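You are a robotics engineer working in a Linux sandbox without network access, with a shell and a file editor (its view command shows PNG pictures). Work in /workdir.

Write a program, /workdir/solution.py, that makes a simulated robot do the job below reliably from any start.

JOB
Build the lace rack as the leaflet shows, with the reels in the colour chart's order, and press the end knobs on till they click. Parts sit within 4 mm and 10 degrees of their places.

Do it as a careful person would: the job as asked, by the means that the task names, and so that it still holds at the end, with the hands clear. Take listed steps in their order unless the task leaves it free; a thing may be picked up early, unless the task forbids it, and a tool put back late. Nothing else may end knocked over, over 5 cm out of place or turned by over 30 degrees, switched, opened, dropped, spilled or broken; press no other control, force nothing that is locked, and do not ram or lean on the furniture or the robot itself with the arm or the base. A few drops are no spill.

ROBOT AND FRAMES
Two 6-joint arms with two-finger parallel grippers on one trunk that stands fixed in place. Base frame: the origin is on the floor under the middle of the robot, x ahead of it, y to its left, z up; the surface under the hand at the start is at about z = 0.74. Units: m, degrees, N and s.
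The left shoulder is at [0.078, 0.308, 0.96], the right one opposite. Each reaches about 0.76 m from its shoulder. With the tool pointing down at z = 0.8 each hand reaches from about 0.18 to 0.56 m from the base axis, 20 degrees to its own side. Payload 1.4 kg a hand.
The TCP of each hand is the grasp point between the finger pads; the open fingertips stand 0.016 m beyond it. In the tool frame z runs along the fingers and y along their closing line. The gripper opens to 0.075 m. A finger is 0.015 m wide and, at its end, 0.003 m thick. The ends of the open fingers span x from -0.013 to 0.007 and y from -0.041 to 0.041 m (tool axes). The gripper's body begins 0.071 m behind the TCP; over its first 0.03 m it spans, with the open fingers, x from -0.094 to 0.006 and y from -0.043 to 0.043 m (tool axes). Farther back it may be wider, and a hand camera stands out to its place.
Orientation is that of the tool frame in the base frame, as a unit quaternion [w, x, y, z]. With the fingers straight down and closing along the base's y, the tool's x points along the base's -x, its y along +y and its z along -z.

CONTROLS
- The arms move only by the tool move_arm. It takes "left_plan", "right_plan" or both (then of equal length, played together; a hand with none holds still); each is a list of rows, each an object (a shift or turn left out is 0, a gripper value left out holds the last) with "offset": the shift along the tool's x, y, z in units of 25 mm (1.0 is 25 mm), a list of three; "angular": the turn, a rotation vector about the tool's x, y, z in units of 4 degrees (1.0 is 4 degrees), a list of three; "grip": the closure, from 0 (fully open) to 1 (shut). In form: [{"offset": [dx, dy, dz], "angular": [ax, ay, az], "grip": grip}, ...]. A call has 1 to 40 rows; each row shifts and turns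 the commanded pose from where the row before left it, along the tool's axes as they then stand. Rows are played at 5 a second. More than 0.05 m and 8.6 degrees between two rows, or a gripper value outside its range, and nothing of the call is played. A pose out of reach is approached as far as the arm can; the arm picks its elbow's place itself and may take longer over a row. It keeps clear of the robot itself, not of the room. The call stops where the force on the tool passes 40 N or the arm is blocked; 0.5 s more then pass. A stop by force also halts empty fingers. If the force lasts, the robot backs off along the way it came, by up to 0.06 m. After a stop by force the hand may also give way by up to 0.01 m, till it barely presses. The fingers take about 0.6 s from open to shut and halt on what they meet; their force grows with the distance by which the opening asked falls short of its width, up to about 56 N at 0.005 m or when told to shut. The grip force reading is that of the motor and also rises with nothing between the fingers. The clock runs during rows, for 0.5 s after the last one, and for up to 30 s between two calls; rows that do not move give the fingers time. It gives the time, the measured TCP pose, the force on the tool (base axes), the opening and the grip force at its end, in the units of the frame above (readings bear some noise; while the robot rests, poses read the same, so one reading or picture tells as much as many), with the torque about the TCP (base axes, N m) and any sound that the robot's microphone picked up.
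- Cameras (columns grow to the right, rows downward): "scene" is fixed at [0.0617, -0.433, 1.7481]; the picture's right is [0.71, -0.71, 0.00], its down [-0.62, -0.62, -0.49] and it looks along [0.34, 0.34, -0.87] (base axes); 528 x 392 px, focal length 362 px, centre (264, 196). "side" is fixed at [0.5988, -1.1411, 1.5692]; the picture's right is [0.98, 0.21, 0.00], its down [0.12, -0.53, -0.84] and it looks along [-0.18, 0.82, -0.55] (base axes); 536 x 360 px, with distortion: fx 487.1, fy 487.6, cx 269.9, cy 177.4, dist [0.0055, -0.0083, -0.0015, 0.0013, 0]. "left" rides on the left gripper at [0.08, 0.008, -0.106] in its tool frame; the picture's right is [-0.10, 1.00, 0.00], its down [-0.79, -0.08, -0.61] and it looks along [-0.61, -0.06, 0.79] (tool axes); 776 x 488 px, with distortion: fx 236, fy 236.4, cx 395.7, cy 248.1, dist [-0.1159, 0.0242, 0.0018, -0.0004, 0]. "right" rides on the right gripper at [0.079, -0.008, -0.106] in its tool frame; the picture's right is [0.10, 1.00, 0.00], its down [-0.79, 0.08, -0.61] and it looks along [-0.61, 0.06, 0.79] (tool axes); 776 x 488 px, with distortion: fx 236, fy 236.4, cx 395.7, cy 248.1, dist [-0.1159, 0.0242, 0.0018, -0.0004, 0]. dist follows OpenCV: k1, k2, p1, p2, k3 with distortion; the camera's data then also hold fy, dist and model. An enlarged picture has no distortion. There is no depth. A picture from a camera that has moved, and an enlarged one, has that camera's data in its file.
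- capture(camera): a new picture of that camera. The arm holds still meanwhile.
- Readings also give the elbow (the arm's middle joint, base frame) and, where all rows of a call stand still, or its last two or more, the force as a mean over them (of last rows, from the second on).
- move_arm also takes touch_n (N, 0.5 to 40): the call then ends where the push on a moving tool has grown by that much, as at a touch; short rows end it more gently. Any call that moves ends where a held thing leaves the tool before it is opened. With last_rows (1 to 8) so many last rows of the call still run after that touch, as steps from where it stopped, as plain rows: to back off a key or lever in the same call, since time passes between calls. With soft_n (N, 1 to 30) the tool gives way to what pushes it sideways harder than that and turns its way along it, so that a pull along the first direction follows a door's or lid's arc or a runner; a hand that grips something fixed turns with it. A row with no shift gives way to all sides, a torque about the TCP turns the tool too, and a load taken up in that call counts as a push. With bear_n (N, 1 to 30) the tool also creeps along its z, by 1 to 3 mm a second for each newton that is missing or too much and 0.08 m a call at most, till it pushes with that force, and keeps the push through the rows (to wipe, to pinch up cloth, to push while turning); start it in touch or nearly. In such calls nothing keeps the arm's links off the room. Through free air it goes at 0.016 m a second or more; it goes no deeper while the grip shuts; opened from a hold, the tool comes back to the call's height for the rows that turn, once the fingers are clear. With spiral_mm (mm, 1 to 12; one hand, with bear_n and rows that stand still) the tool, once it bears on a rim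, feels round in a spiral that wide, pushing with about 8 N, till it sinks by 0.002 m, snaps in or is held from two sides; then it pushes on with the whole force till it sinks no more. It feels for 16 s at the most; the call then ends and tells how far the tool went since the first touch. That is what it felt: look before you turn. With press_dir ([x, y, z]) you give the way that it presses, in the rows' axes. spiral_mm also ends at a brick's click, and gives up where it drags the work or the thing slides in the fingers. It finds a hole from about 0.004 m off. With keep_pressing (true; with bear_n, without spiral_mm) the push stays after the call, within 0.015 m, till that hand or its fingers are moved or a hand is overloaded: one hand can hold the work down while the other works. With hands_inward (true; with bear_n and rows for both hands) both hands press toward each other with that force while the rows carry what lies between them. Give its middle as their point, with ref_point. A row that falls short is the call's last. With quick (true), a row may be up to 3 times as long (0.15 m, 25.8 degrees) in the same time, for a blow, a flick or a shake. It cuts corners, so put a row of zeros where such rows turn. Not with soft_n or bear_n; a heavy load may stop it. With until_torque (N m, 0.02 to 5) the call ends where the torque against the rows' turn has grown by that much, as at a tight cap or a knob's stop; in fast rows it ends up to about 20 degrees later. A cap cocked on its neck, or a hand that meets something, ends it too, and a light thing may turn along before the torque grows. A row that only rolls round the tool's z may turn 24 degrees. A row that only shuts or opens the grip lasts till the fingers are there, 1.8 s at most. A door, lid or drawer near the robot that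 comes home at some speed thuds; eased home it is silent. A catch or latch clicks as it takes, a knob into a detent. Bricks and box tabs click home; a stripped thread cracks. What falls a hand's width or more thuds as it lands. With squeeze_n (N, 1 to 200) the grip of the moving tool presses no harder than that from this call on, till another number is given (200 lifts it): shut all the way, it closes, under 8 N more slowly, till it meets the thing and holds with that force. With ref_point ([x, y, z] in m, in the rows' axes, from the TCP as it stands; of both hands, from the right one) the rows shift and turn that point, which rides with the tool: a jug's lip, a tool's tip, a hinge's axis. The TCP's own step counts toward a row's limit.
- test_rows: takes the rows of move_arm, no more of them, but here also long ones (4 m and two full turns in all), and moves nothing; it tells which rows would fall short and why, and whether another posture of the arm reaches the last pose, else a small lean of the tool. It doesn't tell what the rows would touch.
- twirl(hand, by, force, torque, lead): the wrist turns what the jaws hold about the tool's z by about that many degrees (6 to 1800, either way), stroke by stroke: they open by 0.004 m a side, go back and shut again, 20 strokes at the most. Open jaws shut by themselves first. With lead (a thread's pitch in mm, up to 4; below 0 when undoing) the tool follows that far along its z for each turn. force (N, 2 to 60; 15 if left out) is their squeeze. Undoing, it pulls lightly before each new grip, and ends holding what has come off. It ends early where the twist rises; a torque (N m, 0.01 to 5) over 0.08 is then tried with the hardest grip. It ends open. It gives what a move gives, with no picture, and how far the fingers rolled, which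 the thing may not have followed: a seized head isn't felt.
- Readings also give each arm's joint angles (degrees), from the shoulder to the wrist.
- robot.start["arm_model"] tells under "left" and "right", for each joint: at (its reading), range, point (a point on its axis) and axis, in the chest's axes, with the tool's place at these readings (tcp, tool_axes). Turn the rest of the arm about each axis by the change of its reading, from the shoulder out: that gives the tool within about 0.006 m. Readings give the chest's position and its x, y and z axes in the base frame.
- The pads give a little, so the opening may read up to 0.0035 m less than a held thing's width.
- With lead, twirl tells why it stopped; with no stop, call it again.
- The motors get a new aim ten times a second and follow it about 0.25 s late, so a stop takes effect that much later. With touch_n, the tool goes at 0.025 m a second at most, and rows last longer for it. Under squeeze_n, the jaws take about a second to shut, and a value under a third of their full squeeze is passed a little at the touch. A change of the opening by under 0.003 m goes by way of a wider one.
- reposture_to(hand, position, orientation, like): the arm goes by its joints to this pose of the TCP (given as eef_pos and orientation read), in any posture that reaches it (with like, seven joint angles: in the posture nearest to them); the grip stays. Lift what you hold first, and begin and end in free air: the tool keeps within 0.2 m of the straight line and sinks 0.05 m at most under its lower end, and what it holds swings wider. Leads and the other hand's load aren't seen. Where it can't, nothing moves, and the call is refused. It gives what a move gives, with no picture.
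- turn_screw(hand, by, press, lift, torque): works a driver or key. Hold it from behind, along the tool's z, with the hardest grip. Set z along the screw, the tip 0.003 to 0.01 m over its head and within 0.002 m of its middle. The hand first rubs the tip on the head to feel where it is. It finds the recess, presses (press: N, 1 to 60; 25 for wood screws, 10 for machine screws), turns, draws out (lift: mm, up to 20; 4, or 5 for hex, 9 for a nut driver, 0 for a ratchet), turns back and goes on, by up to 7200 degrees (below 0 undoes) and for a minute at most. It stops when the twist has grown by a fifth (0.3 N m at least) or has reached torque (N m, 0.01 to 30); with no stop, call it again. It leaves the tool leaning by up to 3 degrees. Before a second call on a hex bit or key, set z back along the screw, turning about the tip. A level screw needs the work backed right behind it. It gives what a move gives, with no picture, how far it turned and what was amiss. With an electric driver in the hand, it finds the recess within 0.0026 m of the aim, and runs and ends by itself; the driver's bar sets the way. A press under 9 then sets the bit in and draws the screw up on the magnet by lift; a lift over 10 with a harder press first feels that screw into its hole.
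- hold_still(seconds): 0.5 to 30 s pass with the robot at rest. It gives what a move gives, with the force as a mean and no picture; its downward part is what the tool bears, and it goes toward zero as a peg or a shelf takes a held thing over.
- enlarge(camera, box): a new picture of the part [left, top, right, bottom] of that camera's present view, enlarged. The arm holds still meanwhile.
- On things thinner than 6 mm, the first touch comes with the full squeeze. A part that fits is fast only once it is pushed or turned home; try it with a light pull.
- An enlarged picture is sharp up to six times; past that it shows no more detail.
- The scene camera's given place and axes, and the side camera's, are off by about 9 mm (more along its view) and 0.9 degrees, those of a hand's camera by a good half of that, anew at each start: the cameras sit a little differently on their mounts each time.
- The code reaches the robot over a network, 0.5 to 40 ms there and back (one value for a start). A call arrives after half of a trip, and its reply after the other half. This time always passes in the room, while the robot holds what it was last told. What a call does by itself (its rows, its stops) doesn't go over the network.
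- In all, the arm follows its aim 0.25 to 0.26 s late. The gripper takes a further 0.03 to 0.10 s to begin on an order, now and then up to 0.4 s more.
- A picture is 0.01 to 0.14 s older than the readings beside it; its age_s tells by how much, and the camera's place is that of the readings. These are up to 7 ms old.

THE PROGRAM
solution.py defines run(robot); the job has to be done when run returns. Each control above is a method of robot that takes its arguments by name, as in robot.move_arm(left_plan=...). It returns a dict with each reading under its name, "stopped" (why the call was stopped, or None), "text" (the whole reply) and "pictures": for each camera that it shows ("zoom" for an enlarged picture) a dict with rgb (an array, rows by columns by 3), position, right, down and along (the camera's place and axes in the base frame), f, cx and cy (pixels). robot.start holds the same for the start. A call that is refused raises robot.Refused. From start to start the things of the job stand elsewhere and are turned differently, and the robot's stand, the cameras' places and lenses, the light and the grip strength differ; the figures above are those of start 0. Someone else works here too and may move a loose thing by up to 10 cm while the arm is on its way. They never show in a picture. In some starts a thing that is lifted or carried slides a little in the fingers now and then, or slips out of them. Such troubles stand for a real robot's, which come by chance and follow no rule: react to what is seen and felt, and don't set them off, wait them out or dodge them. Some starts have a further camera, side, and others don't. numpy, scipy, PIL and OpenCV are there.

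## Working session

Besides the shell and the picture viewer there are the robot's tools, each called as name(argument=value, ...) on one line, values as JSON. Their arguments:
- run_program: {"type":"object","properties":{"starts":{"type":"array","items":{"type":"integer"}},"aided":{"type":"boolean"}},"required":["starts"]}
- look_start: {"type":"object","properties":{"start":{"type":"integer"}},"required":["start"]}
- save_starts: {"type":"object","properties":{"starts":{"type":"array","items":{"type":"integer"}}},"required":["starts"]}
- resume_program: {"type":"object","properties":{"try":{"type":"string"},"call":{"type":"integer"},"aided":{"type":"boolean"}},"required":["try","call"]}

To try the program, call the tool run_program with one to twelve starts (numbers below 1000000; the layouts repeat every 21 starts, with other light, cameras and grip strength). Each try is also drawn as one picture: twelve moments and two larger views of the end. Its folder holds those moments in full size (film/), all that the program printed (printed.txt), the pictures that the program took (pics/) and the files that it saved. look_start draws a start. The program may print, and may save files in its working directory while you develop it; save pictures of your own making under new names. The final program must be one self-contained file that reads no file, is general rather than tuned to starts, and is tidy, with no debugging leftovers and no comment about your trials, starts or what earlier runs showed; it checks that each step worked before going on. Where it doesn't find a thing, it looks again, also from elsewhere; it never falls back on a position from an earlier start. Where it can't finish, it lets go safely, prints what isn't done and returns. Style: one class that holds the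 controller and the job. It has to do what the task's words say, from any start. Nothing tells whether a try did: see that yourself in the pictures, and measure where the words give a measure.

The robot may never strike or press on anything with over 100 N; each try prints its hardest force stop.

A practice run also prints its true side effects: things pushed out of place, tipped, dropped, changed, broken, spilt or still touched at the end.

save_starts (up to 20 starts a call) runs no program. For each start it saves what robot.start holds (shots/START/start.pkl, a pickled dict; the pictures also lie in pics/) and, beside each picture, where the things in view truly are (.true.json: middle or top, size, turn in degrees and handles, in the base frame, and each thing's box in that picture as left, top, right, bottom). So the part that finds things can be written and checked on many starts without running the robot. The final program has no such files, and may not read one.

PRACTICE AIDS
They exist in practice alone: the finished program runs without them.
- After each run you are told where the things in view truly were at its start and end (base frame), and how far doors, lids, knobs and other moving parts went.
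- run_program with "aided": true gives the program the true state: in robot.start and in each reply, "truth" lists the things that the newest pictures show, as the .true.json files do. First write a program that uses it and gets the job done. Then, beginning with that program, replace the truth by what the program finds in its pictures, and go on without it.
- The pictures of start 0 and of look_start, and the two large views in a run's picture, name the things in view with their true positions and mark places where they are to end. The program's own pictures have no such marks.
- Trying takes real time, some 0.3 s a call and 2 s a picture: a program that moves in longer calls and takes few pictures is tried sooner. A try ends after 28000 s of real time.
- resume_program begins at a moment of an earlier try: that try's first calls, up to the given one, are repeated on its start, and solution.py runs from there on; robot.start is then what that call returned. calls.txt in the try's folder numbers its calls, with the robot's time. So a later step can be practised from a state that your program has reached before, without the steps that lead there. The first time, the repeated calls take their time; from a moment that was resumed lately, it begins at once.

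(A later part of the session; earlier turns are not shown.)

run_program(starts=[259,260,261,262,263,264,265,266], aided=true)

```text
start 259: the program ran to its end; ended at 2058 s after 956 calls; force stops 0; side effects: none; picture: runs/038_start259/film.png
truly, at the start (base frame, m): rack base middle [0.358, -0.05, 0.757], turned 178.0 degrees; stepped upright middle [0.475, 0.382, 0.824], turned -84.0 degrees; brass rod middle [0.349, 0.17, 0.764], turned -3.0 degrees; lace reel middle [0.483, -0.321, 0.776], turned 90.0 degrees; lace reel middle [0.498, -0.43, 0.776], turned 90.0 degrees; lace reel middle [0.305, -0.346, 0.776], turned 90.0 degrees; lace reel middle [0.32, -0.455, 0.776], turned 90.0 degrees; brass rod middle [0.405, 0.167, 0.764], turned 177.0 degrees; lace reel middle [0.313, -0.401, 0.776], turned 90.0 degrees; lace reel middle [0.386, -0.279, 0.776], turned 90.0 degrees; lace reel middle [0.402, -0.388, 0.776], turned 90.0 degrees; lace reel middle [0.409, -0.442, 0.776], turned 90.0 degrees; brass rod middle [0.459, 0.165, 0.764], turned -3.0 degrees; lace reel middle [0.297, -0.292, 0.776], turned 90.0 degrees; lace reel middle [0.491, -0.376, 0.776], turned 90.0 degrees; lace reel middle [0.394, -0.334, 0.776], turned 90.0 degrees
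truly, at the end (base frame, m): rack base middle [0.396, -0.029, 0.757], turned -103.0 degrees; stepped upright middle [0.406, 0.018, 0.836], turned -103.0 degrees; brass rod middle [0.326, 0.003, 0.819], turned -4.0 degrees; lace reel middle [0.483, -0.321, 0.776], turned -87.0 degrees; lace reel middle [0.498, -0.43, 0.776], turned -87.0 degrees; lace reel middle [0.305, -0.346, 0.776], turned -87.0 degrees; lace reel middle [0.316, -0.037, 0.815], turned 81.0 degrees; brass rod middle [0.398, -0.014, 0.854], turned 158.0 degrees; lace reel middle [0.313, -0.401, 0.776], turned -87.0 degrees; lace reel middle [0.386, -0.279, 0.776], turned -87.0 degrees; lace reel middle [0.402, -0.388, 0.776], turned -87.0 degrees; lace reel middle [0.387, -0.064, 0.85], turned 79.0 degrees; brass rod middle [0.472, -0.031, 0.889], turned -3.0 degrees; lace reel middle [0.297, -0.292, 0.776], turned -87.0 degrees; lace reel middle [0.491, -0.376, 0.776], turned -87.0 degrees; lace reel middle [0.394, -0.334, 0.776], turned -87.0 degrees
the upright: the arm stopped: stopped in row 7 (left hand): the arm was blocked; the commanded pose is now the measured one
the first knob: the first knob is not where it was
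the first knob: there is no room for the first knob
the first knob: there is no room for the first knob
the first knob: the first knob is not where it was
the second knob: the second knob has slipped from the fingers
the second knob: the left hand cannot get at the second knob
the second knob: the right hand cannot get at the second knob
the second knob: the second knob is nowhere to be seen
the second knob: the left hand cannot get at the second knob
the second knob: the right hand cannot get at the second knob
the second knob: the second knob is nowhere to be seen
the second knob: the left hand cannot get at the second knob
Not done: the second knob, the third knob, the last check

start 260: the program ran to its end; ended at 1335 s after 653 calls; force stops 0; side effects: none; picture: runs/038_start260/film.png
truly, at the start (base frame, m): rack base middle [0.507, 0.049, 0.757], turned -17.0 degrees; stepped upright middle [0.473, 0.441, 0.824], turned -105.0 degrees; brass rod middle [0.444, 0.28, 0.764], turned 6.0 degrees; lace reel middle [0.48, -0.268, 0.776], turned 90.0 degrees; lace reel middle [0.485, -0.378, 0.776], turned 90.0 degrees; lace reel middle [0.301, -0.276, 0.776], turned 90.0 degrees; lace reel middle [0.305, -0.386, 0.776], turned 90.0 degrees; brass rod middle [0.5, 0.286, 0.764], turned -173.0 degrees; lace reel middle [0.303, -0.331, 0.776], turned 90.0 degrees; lace reel middle [0.388, -0.217, 0.776], turned 90.0 degrees; lace reel middle [0.393, -0.327, 0.776], turned 90.0 degrees; lace reel middle [0.395, -0.382, 0.776], turned 90.0 degrees; brass rod middle [0.554, 0.292, 0.764], turned 6.0 degrees; lace reel middle [0.298, -0.221, 0.776], turned 90.0 degrees; lace reel middle [0.483, -0.323, 0.776], turned 90.0 degrees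; lace reel middle [0.39, -0.272, 0.776], turned 90.0 degrees
truly, at the end (base frame, m): rack base middle [0.414, -0.01, 0.757], turned -102.0 degrees; stepped upright middle [0.424, 0.037, 0.836], turned -102.0 degrees; brass rod middle [0.345, 0.02, 0.819], turned -2.0 degrees; lace reel middle [0.48, -0.268, 0.776], turned -106.0 degrees; lace reel middle [0.485, -0.378, 0.776], turned -106.0 degrees; lace reel middle [0.301, -0.276, 0.776], turned -106.0 degrees; lace reel middle [0.336, -0.019, 0.815], turned -9.0 degrees; brass rod middle [0.418, 0.004, 0.854], turned 166.0 degrees; lace reel middle [0.303, -0.331, 0.776], turned -106.0 degrees; lace reel middle [0.388, -0.22, 0.776], turned 156.0 degrees; lace reel middle [0.393, -0.327, 0.776], turned -106.0 degrees; lace reel middle [0.408, -0.044, 0.85], turned 1.0 degrees; brass rod middle [0.491, -0.011, 0.889], turned -3.0 degrees; lace reel middle [0.299, -0.179, 0.759], turned -90.0 degrees; lace reel middle [0.483, -0.323, 0.776], turned -106.0 degrees; lace reel middle [0.391, -0.272, 0.776], turned -106.0 degrees
the first knob: the first knob is not where it was
the first knob: the first knob has slipped from the fingers
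the first knob: the first knob is not where it was
the first knob: the first knob lies otherwise than it seemed
the second knob: the second knob has slipped from the fingers
the second knob: the second knob lies otherwise than it seemed
the second knob: the right hand cannot get at the second knob
the second knob: the left hand cannot get at the second knob
the second knob: the right hand cannot get at the second knob
the second knob: the left hand cannot get at the second knob
the second knob: the second knob is not where it was
the second knob: the second knob is not where it was
Not done: the second knob, the third knob, the last check

start 261: the program ran to its end; ended at 1523 s after 749 calls; force stops 1, the hardest at 40 N; side effects: none; picture: runs/038_start261/film.png
truly, at the start (base frame, m): rack base middle [0.38, -0.097, 0.757], turned -117.0 degrees; stepped upright middle [0.454, 0.385, 0.824], turned -91.0 degrees; brass rod middle [0.251, 0.201, 0.764], turned 25.0 degrees; lace reel middle [0.488, -0.387, 0.776], turned 90.0 degrees; lace reel middle [0.463, -0.495, 0.776], turned 90.0 degrees; lace reel middle [0.312, -0.347, 0.776], turned 90.0 degrees; lace reel middle [0.288, -0.455, 0.776], turned 90.0 degrees; brass rod middle [0.302, 0.225, 0.764], turned -155.0 degrees; lace reel middle [0.3, -0.401, 0.776], turned 90.0 degrees; lace reel middle [0.412, -0.314, 0.776], turned 90.0 degrees; lace reel middle [0.388, -0.421, 0.776], turned 90.0 degrees; lace reel middle [0.375, -0.475, 0.776], turned 90.0 degrees; brass rod middle [0.35, 0.248, 0.764], turned 25.0 degrees; lace reel middle [0.324, -0.294, 0.776], turned 90.0 degrees; lace reel middle [0.475, -0.441, 0.776], turned 90.0 degrees; lace reel middle [0.4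, -0.367, 0.776], turned 90.0 degrees
truly, at the end (base frame, m): rack base middle [0.417, -0.013, 0.757], turned -107.0 degrees; stepped upright middle [0.43, 0.029, 0.837], turned -107.0 degrees; brass rod middle [0.349, 0.021, 0.818], turned -12.0 degrees; lace reel middle [0.488, -0.387, 0.776], turned -103.0 degrees; lace reel middle [0.463, -0.495, 0.776], turned -103.0 degrees; lace reel middle [0.312, -0.347, 0.776], turned -103.0 degrees; lace reel middle [0.336, -0.02, 0.813], turned 69.0 degrees; brass rod middle [0.42, -0.003, 0.853], turned 0.0 degrees; lace reel middle [0.3, -0.401, 0.776], turned -103.0 degrees; lace reel middle [0.412, -0.314, 0.776], turned -103.0 degrees; lace reel middle [0.388, -0.421, 0.776], turned -103.0 degrees; lace reel middle [0.407, -0.043, 0.848], turned 160.0 degrees; brass rod middle [0.491, -0.027, 0.888], turned -16.0 degrees; lace reel middle [0.324, -0.294, 0.776], turned -103.0 degrees; lace reel middle [0.475, -0.441, 0.776], turned -103.0 degrees; lace reel middle [0.4, -0.367, 0.776], turned -103.0 degrees
the first knob: the first knob is not where it was
the first knob: the first knob is not where it was
the first knob: the first knob lies otherwise than it seemed
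the second knob: the second knob is not where it was
the second knob: the left hand cannot get at the second knob
the second knob: the second knob is not where it was
the second knob: the arm stopped: stopped in row 20 (left hand): the force on the tool passed its limit at 40 N (the readings are from after the stop); the commanded pose is now the measured one
the second knob: the second knob is not where it was
the second knob: the left hand cannot get at the second knob
the second knob: the right hand cannot get at the second knob
the second knob: the second knob lies otherwise than it seemed
Not done: the second knob, the third knob, the last check

start 262: the program ran to its end; ended at 1280 s after 614 calls; force stops 0; side effects: lr knob0 on the floor; picture: runs/038_start262/film.png
truly, at the start (base frame, m): rack base middle [0.515, -0.062, 0.757], turned 175.0 degrees; stepped upright middle [0.407, 0.402, 0.824], turned -53.0 degrees; brass rod middle [0.492, 0.178, 0.764], turned -9.0 degrees; lace reel middle [0.511, -0.302, 0.776], turned 0.0 degrees; lace reel middle [0.515, -0.412, 0.776], turned 0.0 degrees; lace reel middle [0.331, -0.309, 0.776], turned 0.0 degrees; lace reel middle [0.335, -0.418, 0.776], turned 0.0 degrees; brass rod middle [0.548, 0.169, 0.764], turned 171.0 degrees; lace reel middle [0.333, -0.364, 0.776], turned 0.0 degrees; lace reel middle [0.419, -0.25, 0.776], turned 0.0 degrees; lace reel middle [0.423, -0.36, 0.776], turned 0.0 degrees; lace reel middle [0.425, -0.415, 0.776], turned 0.0 degrees; brass rod middle [0.601, 0.161, 0.764], turned -9.0 degrees; lace reel middle [0.329, -0.254, 0.776], turned 0.0 degrees; lace reel middle [0.513, -0.357, 0.776], turned 0.0 degrees; lace reel middle [0.421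, -0.305, 0.776], turned 0.0 degrees
truly, at the end (base frame, m): rack base middle [0.419, -0.018, 0.757], turned -110.0 degrees; stepped upright middle [0.435, 0.027, 0.836], turned -110.0 degrees; brass rod middle [0.352, 0.022, 0.819], turned -11.0 degrees; lace reel middle [0.511, -0.302, 0.776], turned -91.0 degrees; lace reel middle [0.515, -0.412, 0.776], turned -91.0 degrees; lace reel middle [0.331, -0.309, 0.776], turned -91.0 degrees; lace reel middle [0.334, -0.026, 0.815], turned 72.0 degrees; brass rod middle [0.423, -0.004, 0.854], turned 151.0 degrees; lace reel middle [0.333, -0.364, 0.776], turned -91.0 degrees; lace reel middle [0.419, -0.25, 0.776], turned -91.0 degrees; lace reel middle [0.423, -0.36, 0.776], turned -91.0 degrees; lace reel middle [0.405, -0.053, 0.85], turned 68.0 degrees; brass rod middle [0.495, -0.03, 0.889], turned -10.0 degrees; lace reel middle [0.329, -0.254, 0.776], turned -91.0 degrees; lace reel middle [0.513, -0.357, 0.776], turned -91.0 degrees; lace reel middle [0.421, -0.305, 0.776], turned -91.0 degrees
the first knob: the first knob has slipped from the fingers
the first knob: the first knob is not where it was
the first knob: the first knob is not where it was
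the first knob: the left hand cannot get at the first knob
the first knob: the right hand cannot get at the first knob
the first knob: the right hand cannot get at the first knob
the first knob: the first knob is not where it was
the first knob: the right hand cannot get at the first knob
Not done: the first knob, the second knob, the third knob, the last check

start 263: the program ran to its end; ended at 830 s after 437 calls; force stops 1, the hardest at 40 N; side effects: none; picture: runs/038_start263/film.png
truly, at the start (base frame, m): rack base middle [0.388, 0.07, 0.757], turned 110.0 degrees; stepped upright middle [0.36, 0.482, 0.824], turned -123.0 degrees; brass rod middle [0.397, 0.328, 0.764], turned 0.0 degrees; lace reel middle [0.443, -0.244, 0.776], turned 90.0 degrees; lace reel middle [0.446, -0.354, 0.776], turned 90.0 degrees; lace reel middle [0.263, -0.249, 0.776], turned 90.0 degrees; lace reel middle [0.266, -0.359, 0.776], turned 90.0 degrees; brass rod middle [0.453, 0.328, 0.764], turned -180.0 degrees; lace reel middle [0.265, -0.304, 0.776], turned 90.0 degrees; lace reel middle [0.351, -0.192, 0.776], turned 90.0 degrees; lace reel middle [0.355, -0.302, 0.776], turned 90.0 degrees; lace reel middle [0.356, -0.357, 0.776], turned 90.0 degrees; brass rod middle [0.507, 0.327, 0.764], turned 0.0 degrees; lace reel middle [0.261, -0.194, 0.776], turned 90.0 degrees; lace reel middle [0.445, -0.299, 0.776], turned 90.0 degrees; lace reel middle [0.353, -0.247, 0.776], turned 90.0 degrees
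truly, at the end (base frame, m): rack base middle [0.389, 0.011, 0.757], turned -108.0 degrees; stepped upright middle [0.402, 0.053, 0.836], turned -108.0 degrees; brass rod middle [0.323, 0.045, 0.818], turned 2.0 degrees; lace reel middle [0.464, -0.25, 0.777], turned 179.0 degrees; lace reel middle [0.46, -0.36, 0.777], turned -1.0 degrees; lace reel middle [0.283, -0.246, 0.777], turned -1.0 degrees; lace reel middle [0.315, 0.019, 0.814], turned -13.0 degrees; brass rod middle [0.394, 0.022, 0.853], turned 147.0 degrees; lace reel middle [0.282, -0.301, 0.777], turned -1.0 degrees; lace reel middle [0.386, -0.21, 0.762], turned -118.0 degrees; lace reel middle [0.371, -0.303, 0.777], turned -1.0 degrees; lace reel middle [0.382, -0.02, 0.848], turned 145.0 degrees; brass rod middle [0.463, -0.002, 0.888], turned 0.0 degrees; lace reel middle [0.304, -0.188, 0.763], turned -119.0 degrees; lace reel middle [0.462, -0.305, 0.777], turned -1.0 degrees; lace reel middle [0.374, -0.248, 0.777], turned 179.0 degrees
the first knob: the first knob is not where it was
the first knob: something holds the right hand back
the first knob: something holds the right hand back
the first knob: something holds the right hand back
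the first knob: the arm stopped: stopped in row 5 (left hand): the force on the tool passed its limit at 40 N (the readings are from after the stop); the commanded pose is now the measured one
the first knob: the right hand cannot get at the first knob
the first knob: the right hand cannot get at the first knob
the first knob: the right hand cannot get at the first knob
Not done: the first knob, the second knob, the third knob, the last check

start 264: the program ran to its end; ended at 1640 s after 806 calls; force stops 0; side effects: none; picture: runs/038_start264/film.png
truly, at the start (base frame, m): rack base middle [0.537, 0.052, 0.757], turned 5.0 degrees; stepped upright middle [0.488, 0.554, 0.824], turned -70.0 degrees; brass rod middle [0.583, 0.363, 0.764], turned 8.0 degrees; lace reel middle [0.575, -0.213, 0.776], turned 90.0 degrees; lace reel middle [0.612, -0.317, 0.776], turned 90.0 degrees; lace reel middle [0.405, -0.274, 0.776], turned 90.0 degrees; lace reel middle [0.443, -0.378, 0.776], turned 90.0 degrees; brass rod middle [0.639, 0.371, 0.764], turned -172.0 degrees; lace reel middle [0.424, -0.326, 0.776], turned 90.0 degrees; lace reel middle [0.472, -0.192, 0.776], turned 90.0 degrees; lace reel middle [0.509, -0.296, 0.776], turned 90.0 degrees; lace reel middle [0.527, -0.347, 0.776], turned 90.0 degrees; brass rod middle [0.692, 0.378, 0.764], turned 8.0 degrees; lace reel middle [0.387, -0.223, 0.776], turned 90.0 degrees; lace reel middle [0.593, -0.265, 0.776], turned 90.0 degrees; lace reel middle [0.49, -0.244, 0.776], turned 90.0 degrees
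truly, at the end (base frame, m): rack base middle [0.412, 0.01, 0.757], turned -97.0 degrees; stepped upright middle [0.417, 0.058, 0.836], turned -97.0 degrees; brass rod middle [0.338, 0.035, 0.819], turned 163.0 degrees; lace reel middle [0.575, -0.213, 0.776], turned -76.0 degrees; lace reel middle [0.612, -0.317, 0.776], turned -77.0 degrees; lace reel middle [0.405, -0.274, 0.776], turned -76.0 degrees; lace reel middle [0.333, -0.002, 0.816], turned 84.0 degrees; brass rod middle [0.414, 0.025, 0.854], turned 173.0 degrees; lace reel middle [0.424, -0.326, 0.776], turned -77.0 degrees; lace reel middle [0.472, -0.192, 0.776], turned -76.0 degrees; lace reel middle [0.509, -0.296, 0.776], turned -77.0 degrees; lace reel middle [0.41, -0.022, 0.85], turned 82.0 degrees; brass rod middle [0.487, 0.016, 0.889], turned -5.0 degrees; lace reel middle [0.387, -0.223, 0.776], turned -76.0 degrees; lace reel middle [0.593, -0.265, 0.776], turned -77.0 degrees; lace reel middle [0.49, -0.244, 0.776], turned -76.0 degrees
the first knob: the first knob is not where it was
the first knob: the first knob is not where it was
the second knob: the second knob has slipped from the fingers
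the second knob: the left hand cannot get at the second knob
the second knob: the left hand cannot get at the second knob
the second knob: the right hand cannot get at the second knob
the second knob: the second knob is not where it was
the second knob: the left hand cannot get at the second knob
the second knob: the left hand cannot get at the second knob
the second knob: the right hand cannot get at the second knob
Not done: the second knob, the third knob, the last check

start 265: the program ran to its end; ended at 1367 s after 727 calls; force stops 0; side effects: none; picture: runs/038_start265/film.png
truly, at the start (base frame, m): rack base middle [0.398, 0.073, 0.757], turned -50.0 degrees; stepped upright middle [0.445, 0.477, 0.824], turned -97.0 degrees; brass rod middle [0.349, 0.336, 0.764], turned -1.0 degrees; lace reel middle [0.444, -0.195, 0.776], turned 90.0 degrees; lace reel middle [0.49, -0.295, 0.776], turned 90.0 degrees; lace reel middle [0.28, -0.269, 0.776], turned 90.0 degrees; lace reel middle [0.326, -0.369, 0.776], turned 90.0 degrees; brass rod middle [0.405, 0.336, 0.764], turned 180.0 degrees; lace reel middle [0.303, -0.319, 0.776], turned 90.0 degrees; lace reel middle [0.34, -0.182, 0.776], turned 90.0 degrees; lace reel middle [0.385, -0.282, 0.776], turned 90.0 degrees; lace reel middle [0.408, -0.332, 0.776], turned 90.0 degrees; brass rod middle [0.459, 0.335, 0.764], turned -1.0 degrees; lace reel middle [0.258, -0.219, 0.776], turned 90.0 degrees; lace reel middle [0.467, -0.245, 0.776], turned 90.0 degrees; lace reel middle [0.362, -0.232, 0.776], turned 90.0 degrees
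truly, at the end (base frame, m): rack base middle [0.379, 0.064, 0.757], turned -94.0 degrees; stepped upright middle [0.382, 0.111, 0.836], turned -94.0 degrees; brass rod middle [0.304, 0.084, 0.819], turned 5.0 degrees; lace reel middle [0.444, -0.195, 0.776], turned -65.0 degrees; lace reel middle [0.49, -0.295, 0.776], turned -65.0 degrees; lace reel middle [0.28, -0.269, 0.776], turned -65.0 degrees; lace reel middle [0.3, 0.038, 0.815], turned 84.0 degrees; brass rod middle [0.38, 0.078, 0.854], turned 166.0 degrees; lace reel middle [0.303, -0.319, 0.776], turned -65.0 degrees; lace reel middle [0.339, -0.183, 0.776], turned -157.0 degrees; lace reel middle [0.385, -0.282, 0.776], turned -65.0 degrees; lace reel middle [0.377, 0.037, 0.85], turned 87.0 degrees; brass rod middle [0.454, 0.073, 0.889], turned 5.0 degrees; lace reel middle [0.258, -0.219, 0.776], turned -65.0 degrees; lace reel middle [0.467, -0.245, 0.776], turned -65.0 degrees; lace reel middle [0.362, -0.232, 0.776], turned -65.0 degrees
the first knob: the first knob has slipped from the fingers
the first knob: the right hand cannot get at the first knob
the first knob: the first knob lies otherwise than it seemed
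clearing the right hand: the right hand falls short of its aim
the first knob: something holds the right hand back
the first knob: something holds the right hand back
the second knob: the second knob is not where it was
the second knob: the second knob is not where it was
the second knob: the right hand cannot get at the second knob
the second knob: the second knob lies otherwise than it seemed
the third knob: the third knob is not where it was
the third knob: the right hand cannot get at the third knob
The lace rack is built.

start 266: the program ran to its end; ended at 1444 s after 726 calls; force stops 1, the hardest at 41 N; side effects: none; picture: runs/038_start266/film.png
truly, at the start (base frame, m): rack base middle [0.433, 0.144, 0.757], turned 175.0 degrees; stepped upright middle [0.412, 0.536, 0.824], turned -103.0 degrees; brass rod middle [0.42, 0.383, 0.764], turned 2.0 degrees; lace reel middle [0.503, -0.217, 0.776], turned 90.0 degrees; lace reel middle [0.461, -0.318, 0.776], turned 90.0 degrees; lace reel middle [0.337, -0.148, 0.776], turned 90.0 degrees; lace reel middle [0.294, -0.249, 0.776], turned 90.0 degrees; brass rod middle [0.476, 0.385, 0.764], turned -177.0 degrees; lace reel middle [0.316, -0.199, 0.776], turned 90.0 degrees; lace reel middle [0.441, -0.132, 0.776], turned 90.0 degrees; lace reel middle [0.399, -0.233, 0.776], turned 90.0 degrees; lace reel middle [0.378, -0.284, 0.776], turned 90.0 degrees; brass rod middle [0.529, 0.387, 0.764], turned 2.0 degrees; lace reel middle [0.358, -0.097, 0.776], turned 90.0 degrees; lace reel middle [0.482, -0.268, 0.776], turned 90.0 degrees; lace reel middle [0.42, -0.182, 0.776], turned 90.0 degrees
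truly, at the end (base frame, m): rack base middle [0.373, 0.071, 0.757], turned -102.0 degrees; stepped upright middle [0.382, 0.118, 0.836], turned -102.0 degrees; brass rod middle [0.301, 0.101, 0.819], turned -3.0 degrees; lace reel middle [0.503, -0.217, 0.776], turned -127.0 degrees; lace reel middle [0.461, -0.318, 0.776], turned -127.0 degrees; lace reel middle [0.357, -0.175, 0.763], turned -119.0 degrees; lace reel middle [0.292, 0.056, 0.815], turned 78.0 degrees; brass rod middle [0.375, 0.085, 0.854], turned 159.0 degrees; lace reel middle [0.316, -0.199, 0.776], turned -24.0 degrees; lace reel middle [0.442, -0.132, 0.776], turned -127.0 degrees; lace reel middle [0.399, -0.233, 0.776], turned -127.0 degrees; lace reel middle [0.366, 0.045, 0.85], turned -8.0 degrees; brass rod middle [0.448, 0.07, 0.889], turned -3.0 degrees; lace reel middle [0.365, -0.081, 0.776], turned 67.0 degrees; lace reel middle [0.482, -0.268, 0.776], turned -127.0 degrees; lace reel middle [0.421, -0.182, 0.776], turned -127.0 degrees
the first knob: the first knob has slipped from the fingers
the first knob: something holds the left hand back
the first knob: the right hand cannot get at the first knob
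the first knob: something holds the left hand back
the first knob: something holds the right hand back
the first knob: the arm stopped: stopped in row 8 (right hand): the force on the tool passed its limit at 41 N (the readings are from after the stop); the commanded pose is now the measured one
the second knob: the second knob is not where it was
the second knob: something holds the right hand back
the second knob: the second knob lies otherwise than it seemed
the third knob: the third knob is not where it was
the third knob: the third knob lies otherwise than it seemed
The lace rack is built.
```

```bash
cd /workdir/runs; cat > /workdir/dev/tr.sh <<'EOF'
#!/bin/bash
# trace of the knob steps, short
awk '/STEP the first knob/{p=1} p' /workdir/runs/$1/trace.txt | grep -E "INJECT|TROUBLE|PICK|knob to|candidate|lies|BAD|NO SNAP|press |knob at|WIDER|UNSEEN IN" | awk '/candidate/{c++; if(c>1) next} !/candidate/{c=0} 1' | cut -c1-150 | sed 's/  */ /g; s/first knob/k1/g; s/second knob/k2/g; s/third knob/k3/g; s/TROUBLE the k. /T /' | head -${2:-60}
EOF
chmod +x /workdir/dev/tr.sh; for s in 259 260 261; do echo == $s; /workdir/dev/tr.sh 038_start$s 58; done
```

```text
== 259
 394 284 PICK k1 left 1.4199
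 406 293 knob to [ 275. -135.] 1 1.0996
 427 301 PICK k1 right 1.8023
 464 329 INJECT AT ROD k1
 468 331 press 3 [-18.3 3.4 4.9] [-65.1 -0.6 2.6]
 492 348 T the k1 is not where it was
 518 359 candidate k1 2.1462 [271.2 -61.4 74.8]
 518 359 PICK k1 left 0.7846
 536 362 lies 0.5218 0.5312
 549 369 T there is no room for the k1
 590 377 PICK k1 left 0.7958
 603 380 lies 0.5340 0.5473
 617 386 T there is no room for the k1
 659 394 PICK k1 left 0.8776
 671 397 lies 0.4973 0.5160
 687 406 knob to [ 320. -180.] 1 0.2323
 722 413 T the k1 is not where it was
 745 423 candidate k1 2.0840 [ 336.6 -185. 61.2]
 745 423 PICK k1 right 0.6761
 762 426 lies 0.5838 0.5896
 778 433 knob to [ 350. -150.] 2 0.6552
 822 441 PICK k1 right 1.1915
 826 444 lies 0.5873 0.5877
 870 471 press 3 [-10.6 -1. 0.7] [-66.9 -0.9 3.5]
 886 482 knob at [ 99.3 -75.5 64. ] [66.2 0. -0. ]
 897 484 PICK k2 left 1.4250
 906 493 knob to [ 275. -135.] 1 1.0973
 913 494 INJECT k2 left 21 40 [0.4682, 0.0847, 1.0049] 0.0
 913 494 T the k2 has slipped from the fingers
 934 504 candidate k2 1.7629 [462.9 -8.1 -1.1]
 1022 538 PICK k2 left -0.7826
 1022 538 T the left hand cannot get at the k2
 1051 546 candidate k2 1.6842 [286.3 79.4 -12.5]
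 1074 556 PICK k2 right -0.8853
 1074 556 T the right hand cannot get at the k2
 1104 564 candidate k2 1.8110 [405.1 4.9 70.2]
 1364 668 T the k2 is nowhere to be seen
 1387 676 candidate k2 1.8598 [288.3 29.9 79.1]
 1494 720 PICK k2 left -0.7858
 1494 720 T the left hand cannot get at the k2
 1517 728 candidate k2 1.7470 [755.9 -41.9 53.4]
 1747 824 PICK k2 right -0.5746
 1747 824 T the right hand cannot get at the k2
 1771 832 candidate k2 1.9915 [762.8 -39. -7.4]
 2017 936 T the k2 is nowhere to be seen
 2036 944 candidate k2 2.0121 [762.4 -39.5 -10. ]
 2058 954 PICK k2 left -1.2818
 2058 954 T the left hand cannot get at the k2
== 260
 441 315 PICK k1 left 1.3843
 447 320 LOOK WIDER k1
 447 321 T the k1 is not where it was
 465 331 candidate k1 2.1373 [275.9 349.1 41.6]
 465 331 PICK k1 left 1.3593
 480 340 knob to [ 305. -120.] 1 0.9349
 486 341 INJECT k1 left 15 30 [0.4344, 0.0879, 0.9531] 0.0
 486 341 T the k1 has slipped from the fingers
 507 351 candidate k1 2.0191 [578. 100. -3.9]
 507 351 PICK k1 left 0.8198
 523 354 lies 0.5898 0.5898
 536 360 knob to [320. 135.] 1 1.0715
 555 367 T the k1 is not where it was
 577 377 candidate k1 2.0852 [329.7 137.6 127.3]
 577 377 PICK k1 left 0.7624
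 595 380 lies 0.5929 0.6358
 595 380 T the k1 lies otherwise than it seemed
 610 382 PICK k1 right 1.7431
 619 385 lies 0.6710 0.6724
 665 412 press 3 [-3.3 0.6 -3.1] [-67.6 -0.6 5. ]
 666 413 press 6 [-9.2 0. -1.8] [-67.1 -0.7 4.6]
 682 424 knob at [ 99.8 -75.5 64.8] [66.2 0. -0. ]
 692 426 PICK k2 left 1.4310
 704 435 knob to [ 305. -120.] 1 1.1971
 710 436 INJECT k2 left 12 23 [0.3262, -0.0827, 1.0079] 0.0002
 710 436 T the k2 has slipped from the fingers
 732 446 candidate k2 1.9007 [303.9 84.2 173.5]
 732 446 PICK k2 left -0.3688
 754 449 lies 0.4245 0.6168
 754 449 T the k2 lies otherwise than it seemed
 767 451 PICK k2 right -0.8607
 767 451 T the right hand cannot get at the k2
 787 459 candidate k2 1.9756 [ 325.1 39.3 -101.3]
 787 459 PICK k2 left -0.7064
 787 459 T the left hand cannot get at the k2
 814 467 candidate k2 1.6953 [678.6 144.8 -9.1]
 881 493 PICK k2 right -0.7535
 881 493 T the right hand cannot get at the k2
 906 501 candidate k2 1.6622 [732.3 120.2 68.8]
 972 527 PICK k2 left -0.8707
 972 527 T the left hand cannot get at the k2
 1001 535 candidate k2 1.6205 [ 294.9 46.5 -104.8]
 1112 579 PICK k2 right -0.3465
 1136 582 lies 0.3843 0.5000
 1136 582 LOOK WIDER k2
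 1136 583 T the k2 is not where it was
 1165 593 candidate k2 2.2091 [299.7 76.3 -10.4]
 1296 645 PICK k2 right -0.2761
 1320 648 lies 0.4270 0.4843
 1320 648 LOOK WIDER k2
 1320 649 T the k2 is not where it was
== 261
 437 306 PICK k1 left 1.4200
 450 317 knob to [ 290. -120.] 1 1.5109
 471 325 PICK k1 right 1.8074
 510 355 INJECT AT ROD k1
 515 357 press 3 [-18.2 4. 3.4] [-65.2 1.1 2.3]
 540 374 T the k1 is not where it was
 567 385 candidate k1 2.0869 [ 314.8 85.6 -129.1]
 567 385 PICK k1 right 0.6639
 589 388 lies 0.4500 0.4500
 589 388 LOOK WIDER k1
 589 389 T the k1 is not where it was
 614 399 candidate k1 1.8689 [282.7 -49.5 -79.4]
 614 399 PICK k1 right -0.0872
 636 402 lies 0.3596 0.6050
 636 402 T the k1 lies otherwise than it seemed
 649 404 PICK k1 left 0.7897
 662 407 lies 0.5067 0.5067
 676 414 knob to [ 260. -120.] 1 0.8971
 710 422 PICK k1 right 1.0435
 717 425 lies 0.6057 0.6057
 771 460 knob at [ 99.5 -75.9 66.2] [65.9 -0.1 0.1]
 776 461 PICK k2 right 1.2108
 820 492 INJECT AT ROD k2
 825 494 press 3 [-20.3 4.3 8.3] [-66.4 -0.1 1.1]
 849 511 T the k2 is not where it was
 875 522 candidate k2 1.8180 [313.5 89.7 -18.7]
 899 532 PICK k2 left -0.6433
 899 532 T the left hand cannot get at the k2
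 926 540 candidate k2 1.6564 [ 611.7 127.4 -103.4]
 1011 574 PICK k2 left 0.0439
 1028 577 lies 0.3528 0.5009
 1028 577 LOOK WIDER k2
 1028 578 T the k2 is not where it was
 1058 588 candidate k2 1.6987 [610.9 134.4 -2.2]
 1082 598 PICK k2 left 0.1355
 1102 600 T the arm stopped: stopped in row 20 (left hand): the force on the tool passed its limit at 40 N (the readings are fro
 1108 602 PICK k2 left 0.1355
 1120 605 lies 0.3383 0.4172
 1120 605 LOOK WIDER k2
 1120 606 T the k2 is not where it was
 1150 616 candidate k2 1.9112 [723.1 76.4 80.9]
 1305 676 PICK k2 left -0.9278
 1305 676 T the left hand cannot get at the k2
 1333 684 candidate k2 1.8513 [301. 50.1 -56.2]
 1462 734 PICK k2 right -0.9507
 1462 734 T the right hand cannot get at the k2
 1489 742 candidate k2 1.9225 [ 311.7 79.4 -108.2]
 1489 742 PICK k2 left -0.3348
 1509 745 lies 0.3689 0.5306
 1509 745 T the k2 lies otherwise than it seemed
```

```bash
cd /workdir/runs; for s in 262 263 264 265 266; do echo == $s; /workdir/dev/tr.sh 038_start$s 40 | cut -c1-100; done; ls 038_start259/film
```

```text
== 262
 459 315 PICK k1 left 1.4149
 470 324 knob to [ 275. -120.] 1 1.1706
 479 325 INJECT k1 left 26 37 [0.3024, -0.1277, 0.9919] 0.0
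 479 325 T the k1 has slipped from the fingers
 502 335 candidate k1 1.7357 [319.9 87.2 115.8]
 680 403 PICK k1 left 0.6726
 702 406 lies 0.2497 0.2613
 702 406 LOOK WIDER k1
 702 407 T the k1 is not where it was
 734 417 candidate k1 1.9161 [ 309.8 -154.1 151.7]
 846 461 PICK k1 left -0.4080
 863 464 lies 0.3239 0.3919
 863 464 LOOK WIDER k1
 863 465 T the k1 is not where it was
 892 475 candidate k1 1.9287 [312.8 49.8 71.4]
 960 501 PICK k1 left -1.1930
 960 501 T the left hand cannot get at the k1
 987 509 candidate k1 2.0298 [ 542.2 -28.2 -169.8]
 987 509 PICK k1 right -1.0152
 987 509 T the right hand cannot get at the k1
 1016 517 candidate k1 1.6959 [380.6 -21. 53.7]
 1037 527 PICK k1 right -0.8719
 1037 527 T the right hand cannot get at the k1
 1067 535 candidate k1 1.7187 [500.7 -18.9 -96.5]
 1180 579 PICK k1 left -0.2551
 1204 583 lies 0.3618 0.3618
 1204 583 LOOK WIDER k1
 1204 584 T the k1 is not where it was
 1234 595 candidate k1 1.9884 [305.4 52.9 160.6]
 1280 613 PICK k1 right -0.8214
 1280 613 T the right hand cannot get at the k1
== 263
 497 308 PICK k1 left 1.4016
 508 317 knob to [290. -90.] 1 0.9639
 528 325 PICK k1 right 1.8035
 568 355 INJECT AT ROD k1
 572 357 press 3 [-17.7 3.7 6.1] [-66. -0.2 1.3]
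 597 374 T the k1 is not where it was
 624 385 candidate k1 2.1225 [254. 25.5 65.9]
 624 385 PICK k1 right -0.0858
 649 388 lies 0.5418 0.5458
 659 392 T something holds the right hand back
 669 394 PICK k1 right -0.4372
 683 397 lies 0.6344 0.6344
 696 401 T something holds the right hand back
 706 403 PICK k1 right -0.4266
 722 406 lies 0.5713 0.5744
 734 410 T something holds the right hand back
 743 412 PICK k1 left -0.4101
 756 415 lies 0.5704 0.5772
 768 418 T the arm stopped: stopped in row 5 (left hand): the force on the tool passed its limit at 
 775 420 PICK k1 right -0.6119
 775 420 T the right hand cannot get at the k1
 800 428 candidate k1 2.0150 [253.4 25.5 177.5]
 800 428 PICK k1 right -0.8119
 800 428 T the right hand cannot get at the k1
 830 436 candidate k1 2.0174 [254.6 25.7 25.6]
 830 436 PICK k1 right -0.8725
 830 436 T the right hand cannot get at the k1
== 264
 443 309 PICK k1 right 1.6590
 455 313 lies 0.2350 0.2390
 455 313 LOOK WIDER k1
 455 314 T the k1 is not where it was
 482 324 candidate k1 1.9834 [417.6 135.5 94.4]
 482 324 PICK k1 right 1.5735
 533 356 INJECT AT ROD k1
 537 358 press 3 [-18.9 3.4 3.8] [-64.9 0. 3.1]
 563 375 T the k1 is not where it was
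 590 386 candidate k1 2.0021 [323.3 -40.6 79.2]
 590 386 PICK k1 right 0.9980
 603 389 lies 0.5622 0.5622
 645 415 press 3 [-10.7 0.3 0.3] [-67. -0.5 2.5]
 661 426 knob at [ 99.7 -75.3 64.2] [66.2 -0. -0. ]
 672 428 PICK k2 left 1.4184
 683 437 knob to [ 315. -120.] 1 1.1195
 691 438 INJECT k2 left 24 40 [0.4612, 0.0521, 0.9954] 0.0
 691 438 T the k2 has slipped from the fingers
 713 448 candidate k2 1.9692 [300.2 79.8 172.8]
 758 466 PICK k2 left -0.7700
 758 466 T the left hand cannot get at the k2
 780 474 candidate k2 1.8246 [ 771.8 -171.5 -52.1]
 1040 578 PICK k2 left -0.6713
 1040 578 T the left hand cannot get at the k2
 1068 586 candidate k2 1.7237 [295.1 75.6 171.5]
 1175 628 PICK k2 right -0.7659
 1175 628 T the right hand cannot get at the k2
 1201 636 candidate k2 1.7297 [ 770.6 -171.9 -28. ]
 1333 688 PICK k2 right 0.2880
 1353 691 lies 0.4500 0.4500
 1353 691 LOOK WIDER k2
 1353 692 T the k2 is not where it was
 1377 702 candidate k2 1.9879 [336. 49.6 81.3]
 1443 728 PICK k2 left -0.5926
 1443 728 T the left hand cannot get at the k2
 1468 736 candidate k2 1.6273 [567.7 313.3 -32.2]
 1573 778 PICK k2 left -0.5302
 1573 778 T the left hand cannot get at the k2
 1596 786 candidate k2 1.6924 [ 777.4 -169.5 16.2]
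 1640 804 PICK k2 right -0.8888
== 265
 439 303 PICK k1 left 1.4325
 449 312 knob to [290. -60.] 1 0.8580
 471 313 INJECT k1 left 36 38 [0.2837, -0.0713, 0.8159] 0.0001
 471 313 T the k1 has slipped from the fingers
 496 324 candidate k1 2.0473 [289.6 -63.8 -89.2]
 496 324 PICK k1 right -0.7831
 496 324 T the right hand cannot get at the k1
 521 332 candidate k1 2.0902 [ 289.5 -65.5 -107.5]
 521 332 PICK k1 right 0.0701
 539 335 lies 0.5222 0.6650
 539 335 T the k1 lies otherwise than it seemed
 549 337 TROUBLE clearing the right hand the right hand falls short of its aim
 555 338 PICK k1 right 1.8010
 561 341 lies 0.6580 0.6620
 573 345 T something holds the right hand back
 579 347 PICK k1 right 1.8025
 584 350 lies 0.6635 0.6635
 597 354 T something holds the right hand back
 603 356 PICK k1 right 1.6994
 609 359 lies 0.6751 0.6756
 667 395 knob at [ 99.3 -75.7 64.3] [65.9 -0.1 -0.1]
 678 397 PICK k2 left 1.3388
 690 406 knob to [290. -60.] 1 1.2252
 708 414 PICK k2 right 1.4965
 748 443 INJECT AT ROD k2
 752 445 press 3 [-19. -1.6 4.5] [-65.8 0.6 3.9]
 777 462 T the k2 is not where it was
 804 473 candidate k2 2.0925 [269.3 143.8 -53.7]
 828 483 PICK k2 left -0.4627
 847 486 lies 0.3203 0.3701
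 847 486 LOOK WIDER k2
 847 487 T the k2 is not where it was
 875 497 candidate k2 1.8648 [642. 214.5 89.1]
 875 497 PICK k2 right -0.7281
 875 497 T the right hand cannot get at the k2
 901 505 candidate k2 1.6895 [476.9 292.3 -87.9]
 923 515 PICK k2 right 1.4512
 937 518 lies 0.3660 0.5646
 937 518 T the k2 lies otherwise than it seemed
 951 520 PICK k2 right 0.8110
== 266
 415 288 PICK k1 left 1.4273
 426 297 knob to [260. -45.] 1 0.8643
 443 298 INJECT k1 left 24 40 [0.4574, 0.1558, 0.9753] 0.0
 443 298 T the k1 has slipped from the fingers
 462 308 candidate k1 2.1253 [615.3 224.3 152. ]
 462 308 PICK k1 left -0.4621
 479 311 lies 0.5396 0.5791
 492 315 T something holds the left hand back
 498 317 PICK k1 right -0.7626
 498 317 T the right hand cannot get at the k1
 515 325 candidate k1 2.1484 [619.1 225.6 -34.3]
 515 325 PICK k1 left 0.7014
 532 328 lies 0.6089 0.6268
 543 332 T something holds the left hand back
 551 334 PICK k1 left 0.8318
 562 337 lies 0.6597 0.6597
 575 343 knob to [380. 255.] 2 1.2140
 608 351 PICK k1 left 1.4305
 615 354 lies 0.5933 0.5960
 629 360 knob to [260. -45.] 1 0.8475
 664 368 PICK k1 right 1.7984
 670 371 lies 0.6721 0.6820
 680 375 T something holds the right hand back
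 686 377 PICK k1 right 1.8023
 692 380 lies 0.6740 0.6837
 702 383 T the arm stopped: stopped in row 8 (right hand): the force on the tool passed its limit at
 708 385 PICK k1 right 1.5948
 714 388 lies 0.6248 0.6472
 757 415 press 3 [-11.9 -0.6 0.2] [-67.6 0.5 2.2]
 773 426 knob at [ 99.5 -75.9 64.9] [65.7 -0.1 0. ]
 786 429 PICK k2 left 1.4039
 796 438 knob to [260. -45.] 1 1.1662
 817 446 PICK k2 right 1.6289
 856 474 INJECT AT ROD k2
 860 476 press 3 [-20.9 2.2 6.6] [-65.8 -0.3 2. ]
 885 493 T the k2 is not where it was
 912 504 candidate k2 1.9062 [ 329.7 -10.1 -177.7]
 912 504 PICK k2 right 0.6926
 931 507 lies 0.5745 0.5764
 944 511 T something holds the right hand back
00_0s.png
01_75s.png
02_128s.png
03_184s.png
04_290s.png
05_452s.png
06_719s.png
07_951s.png
08_1182s.png
09_1382s.png
10_1707s.png
11_2058s.png
```

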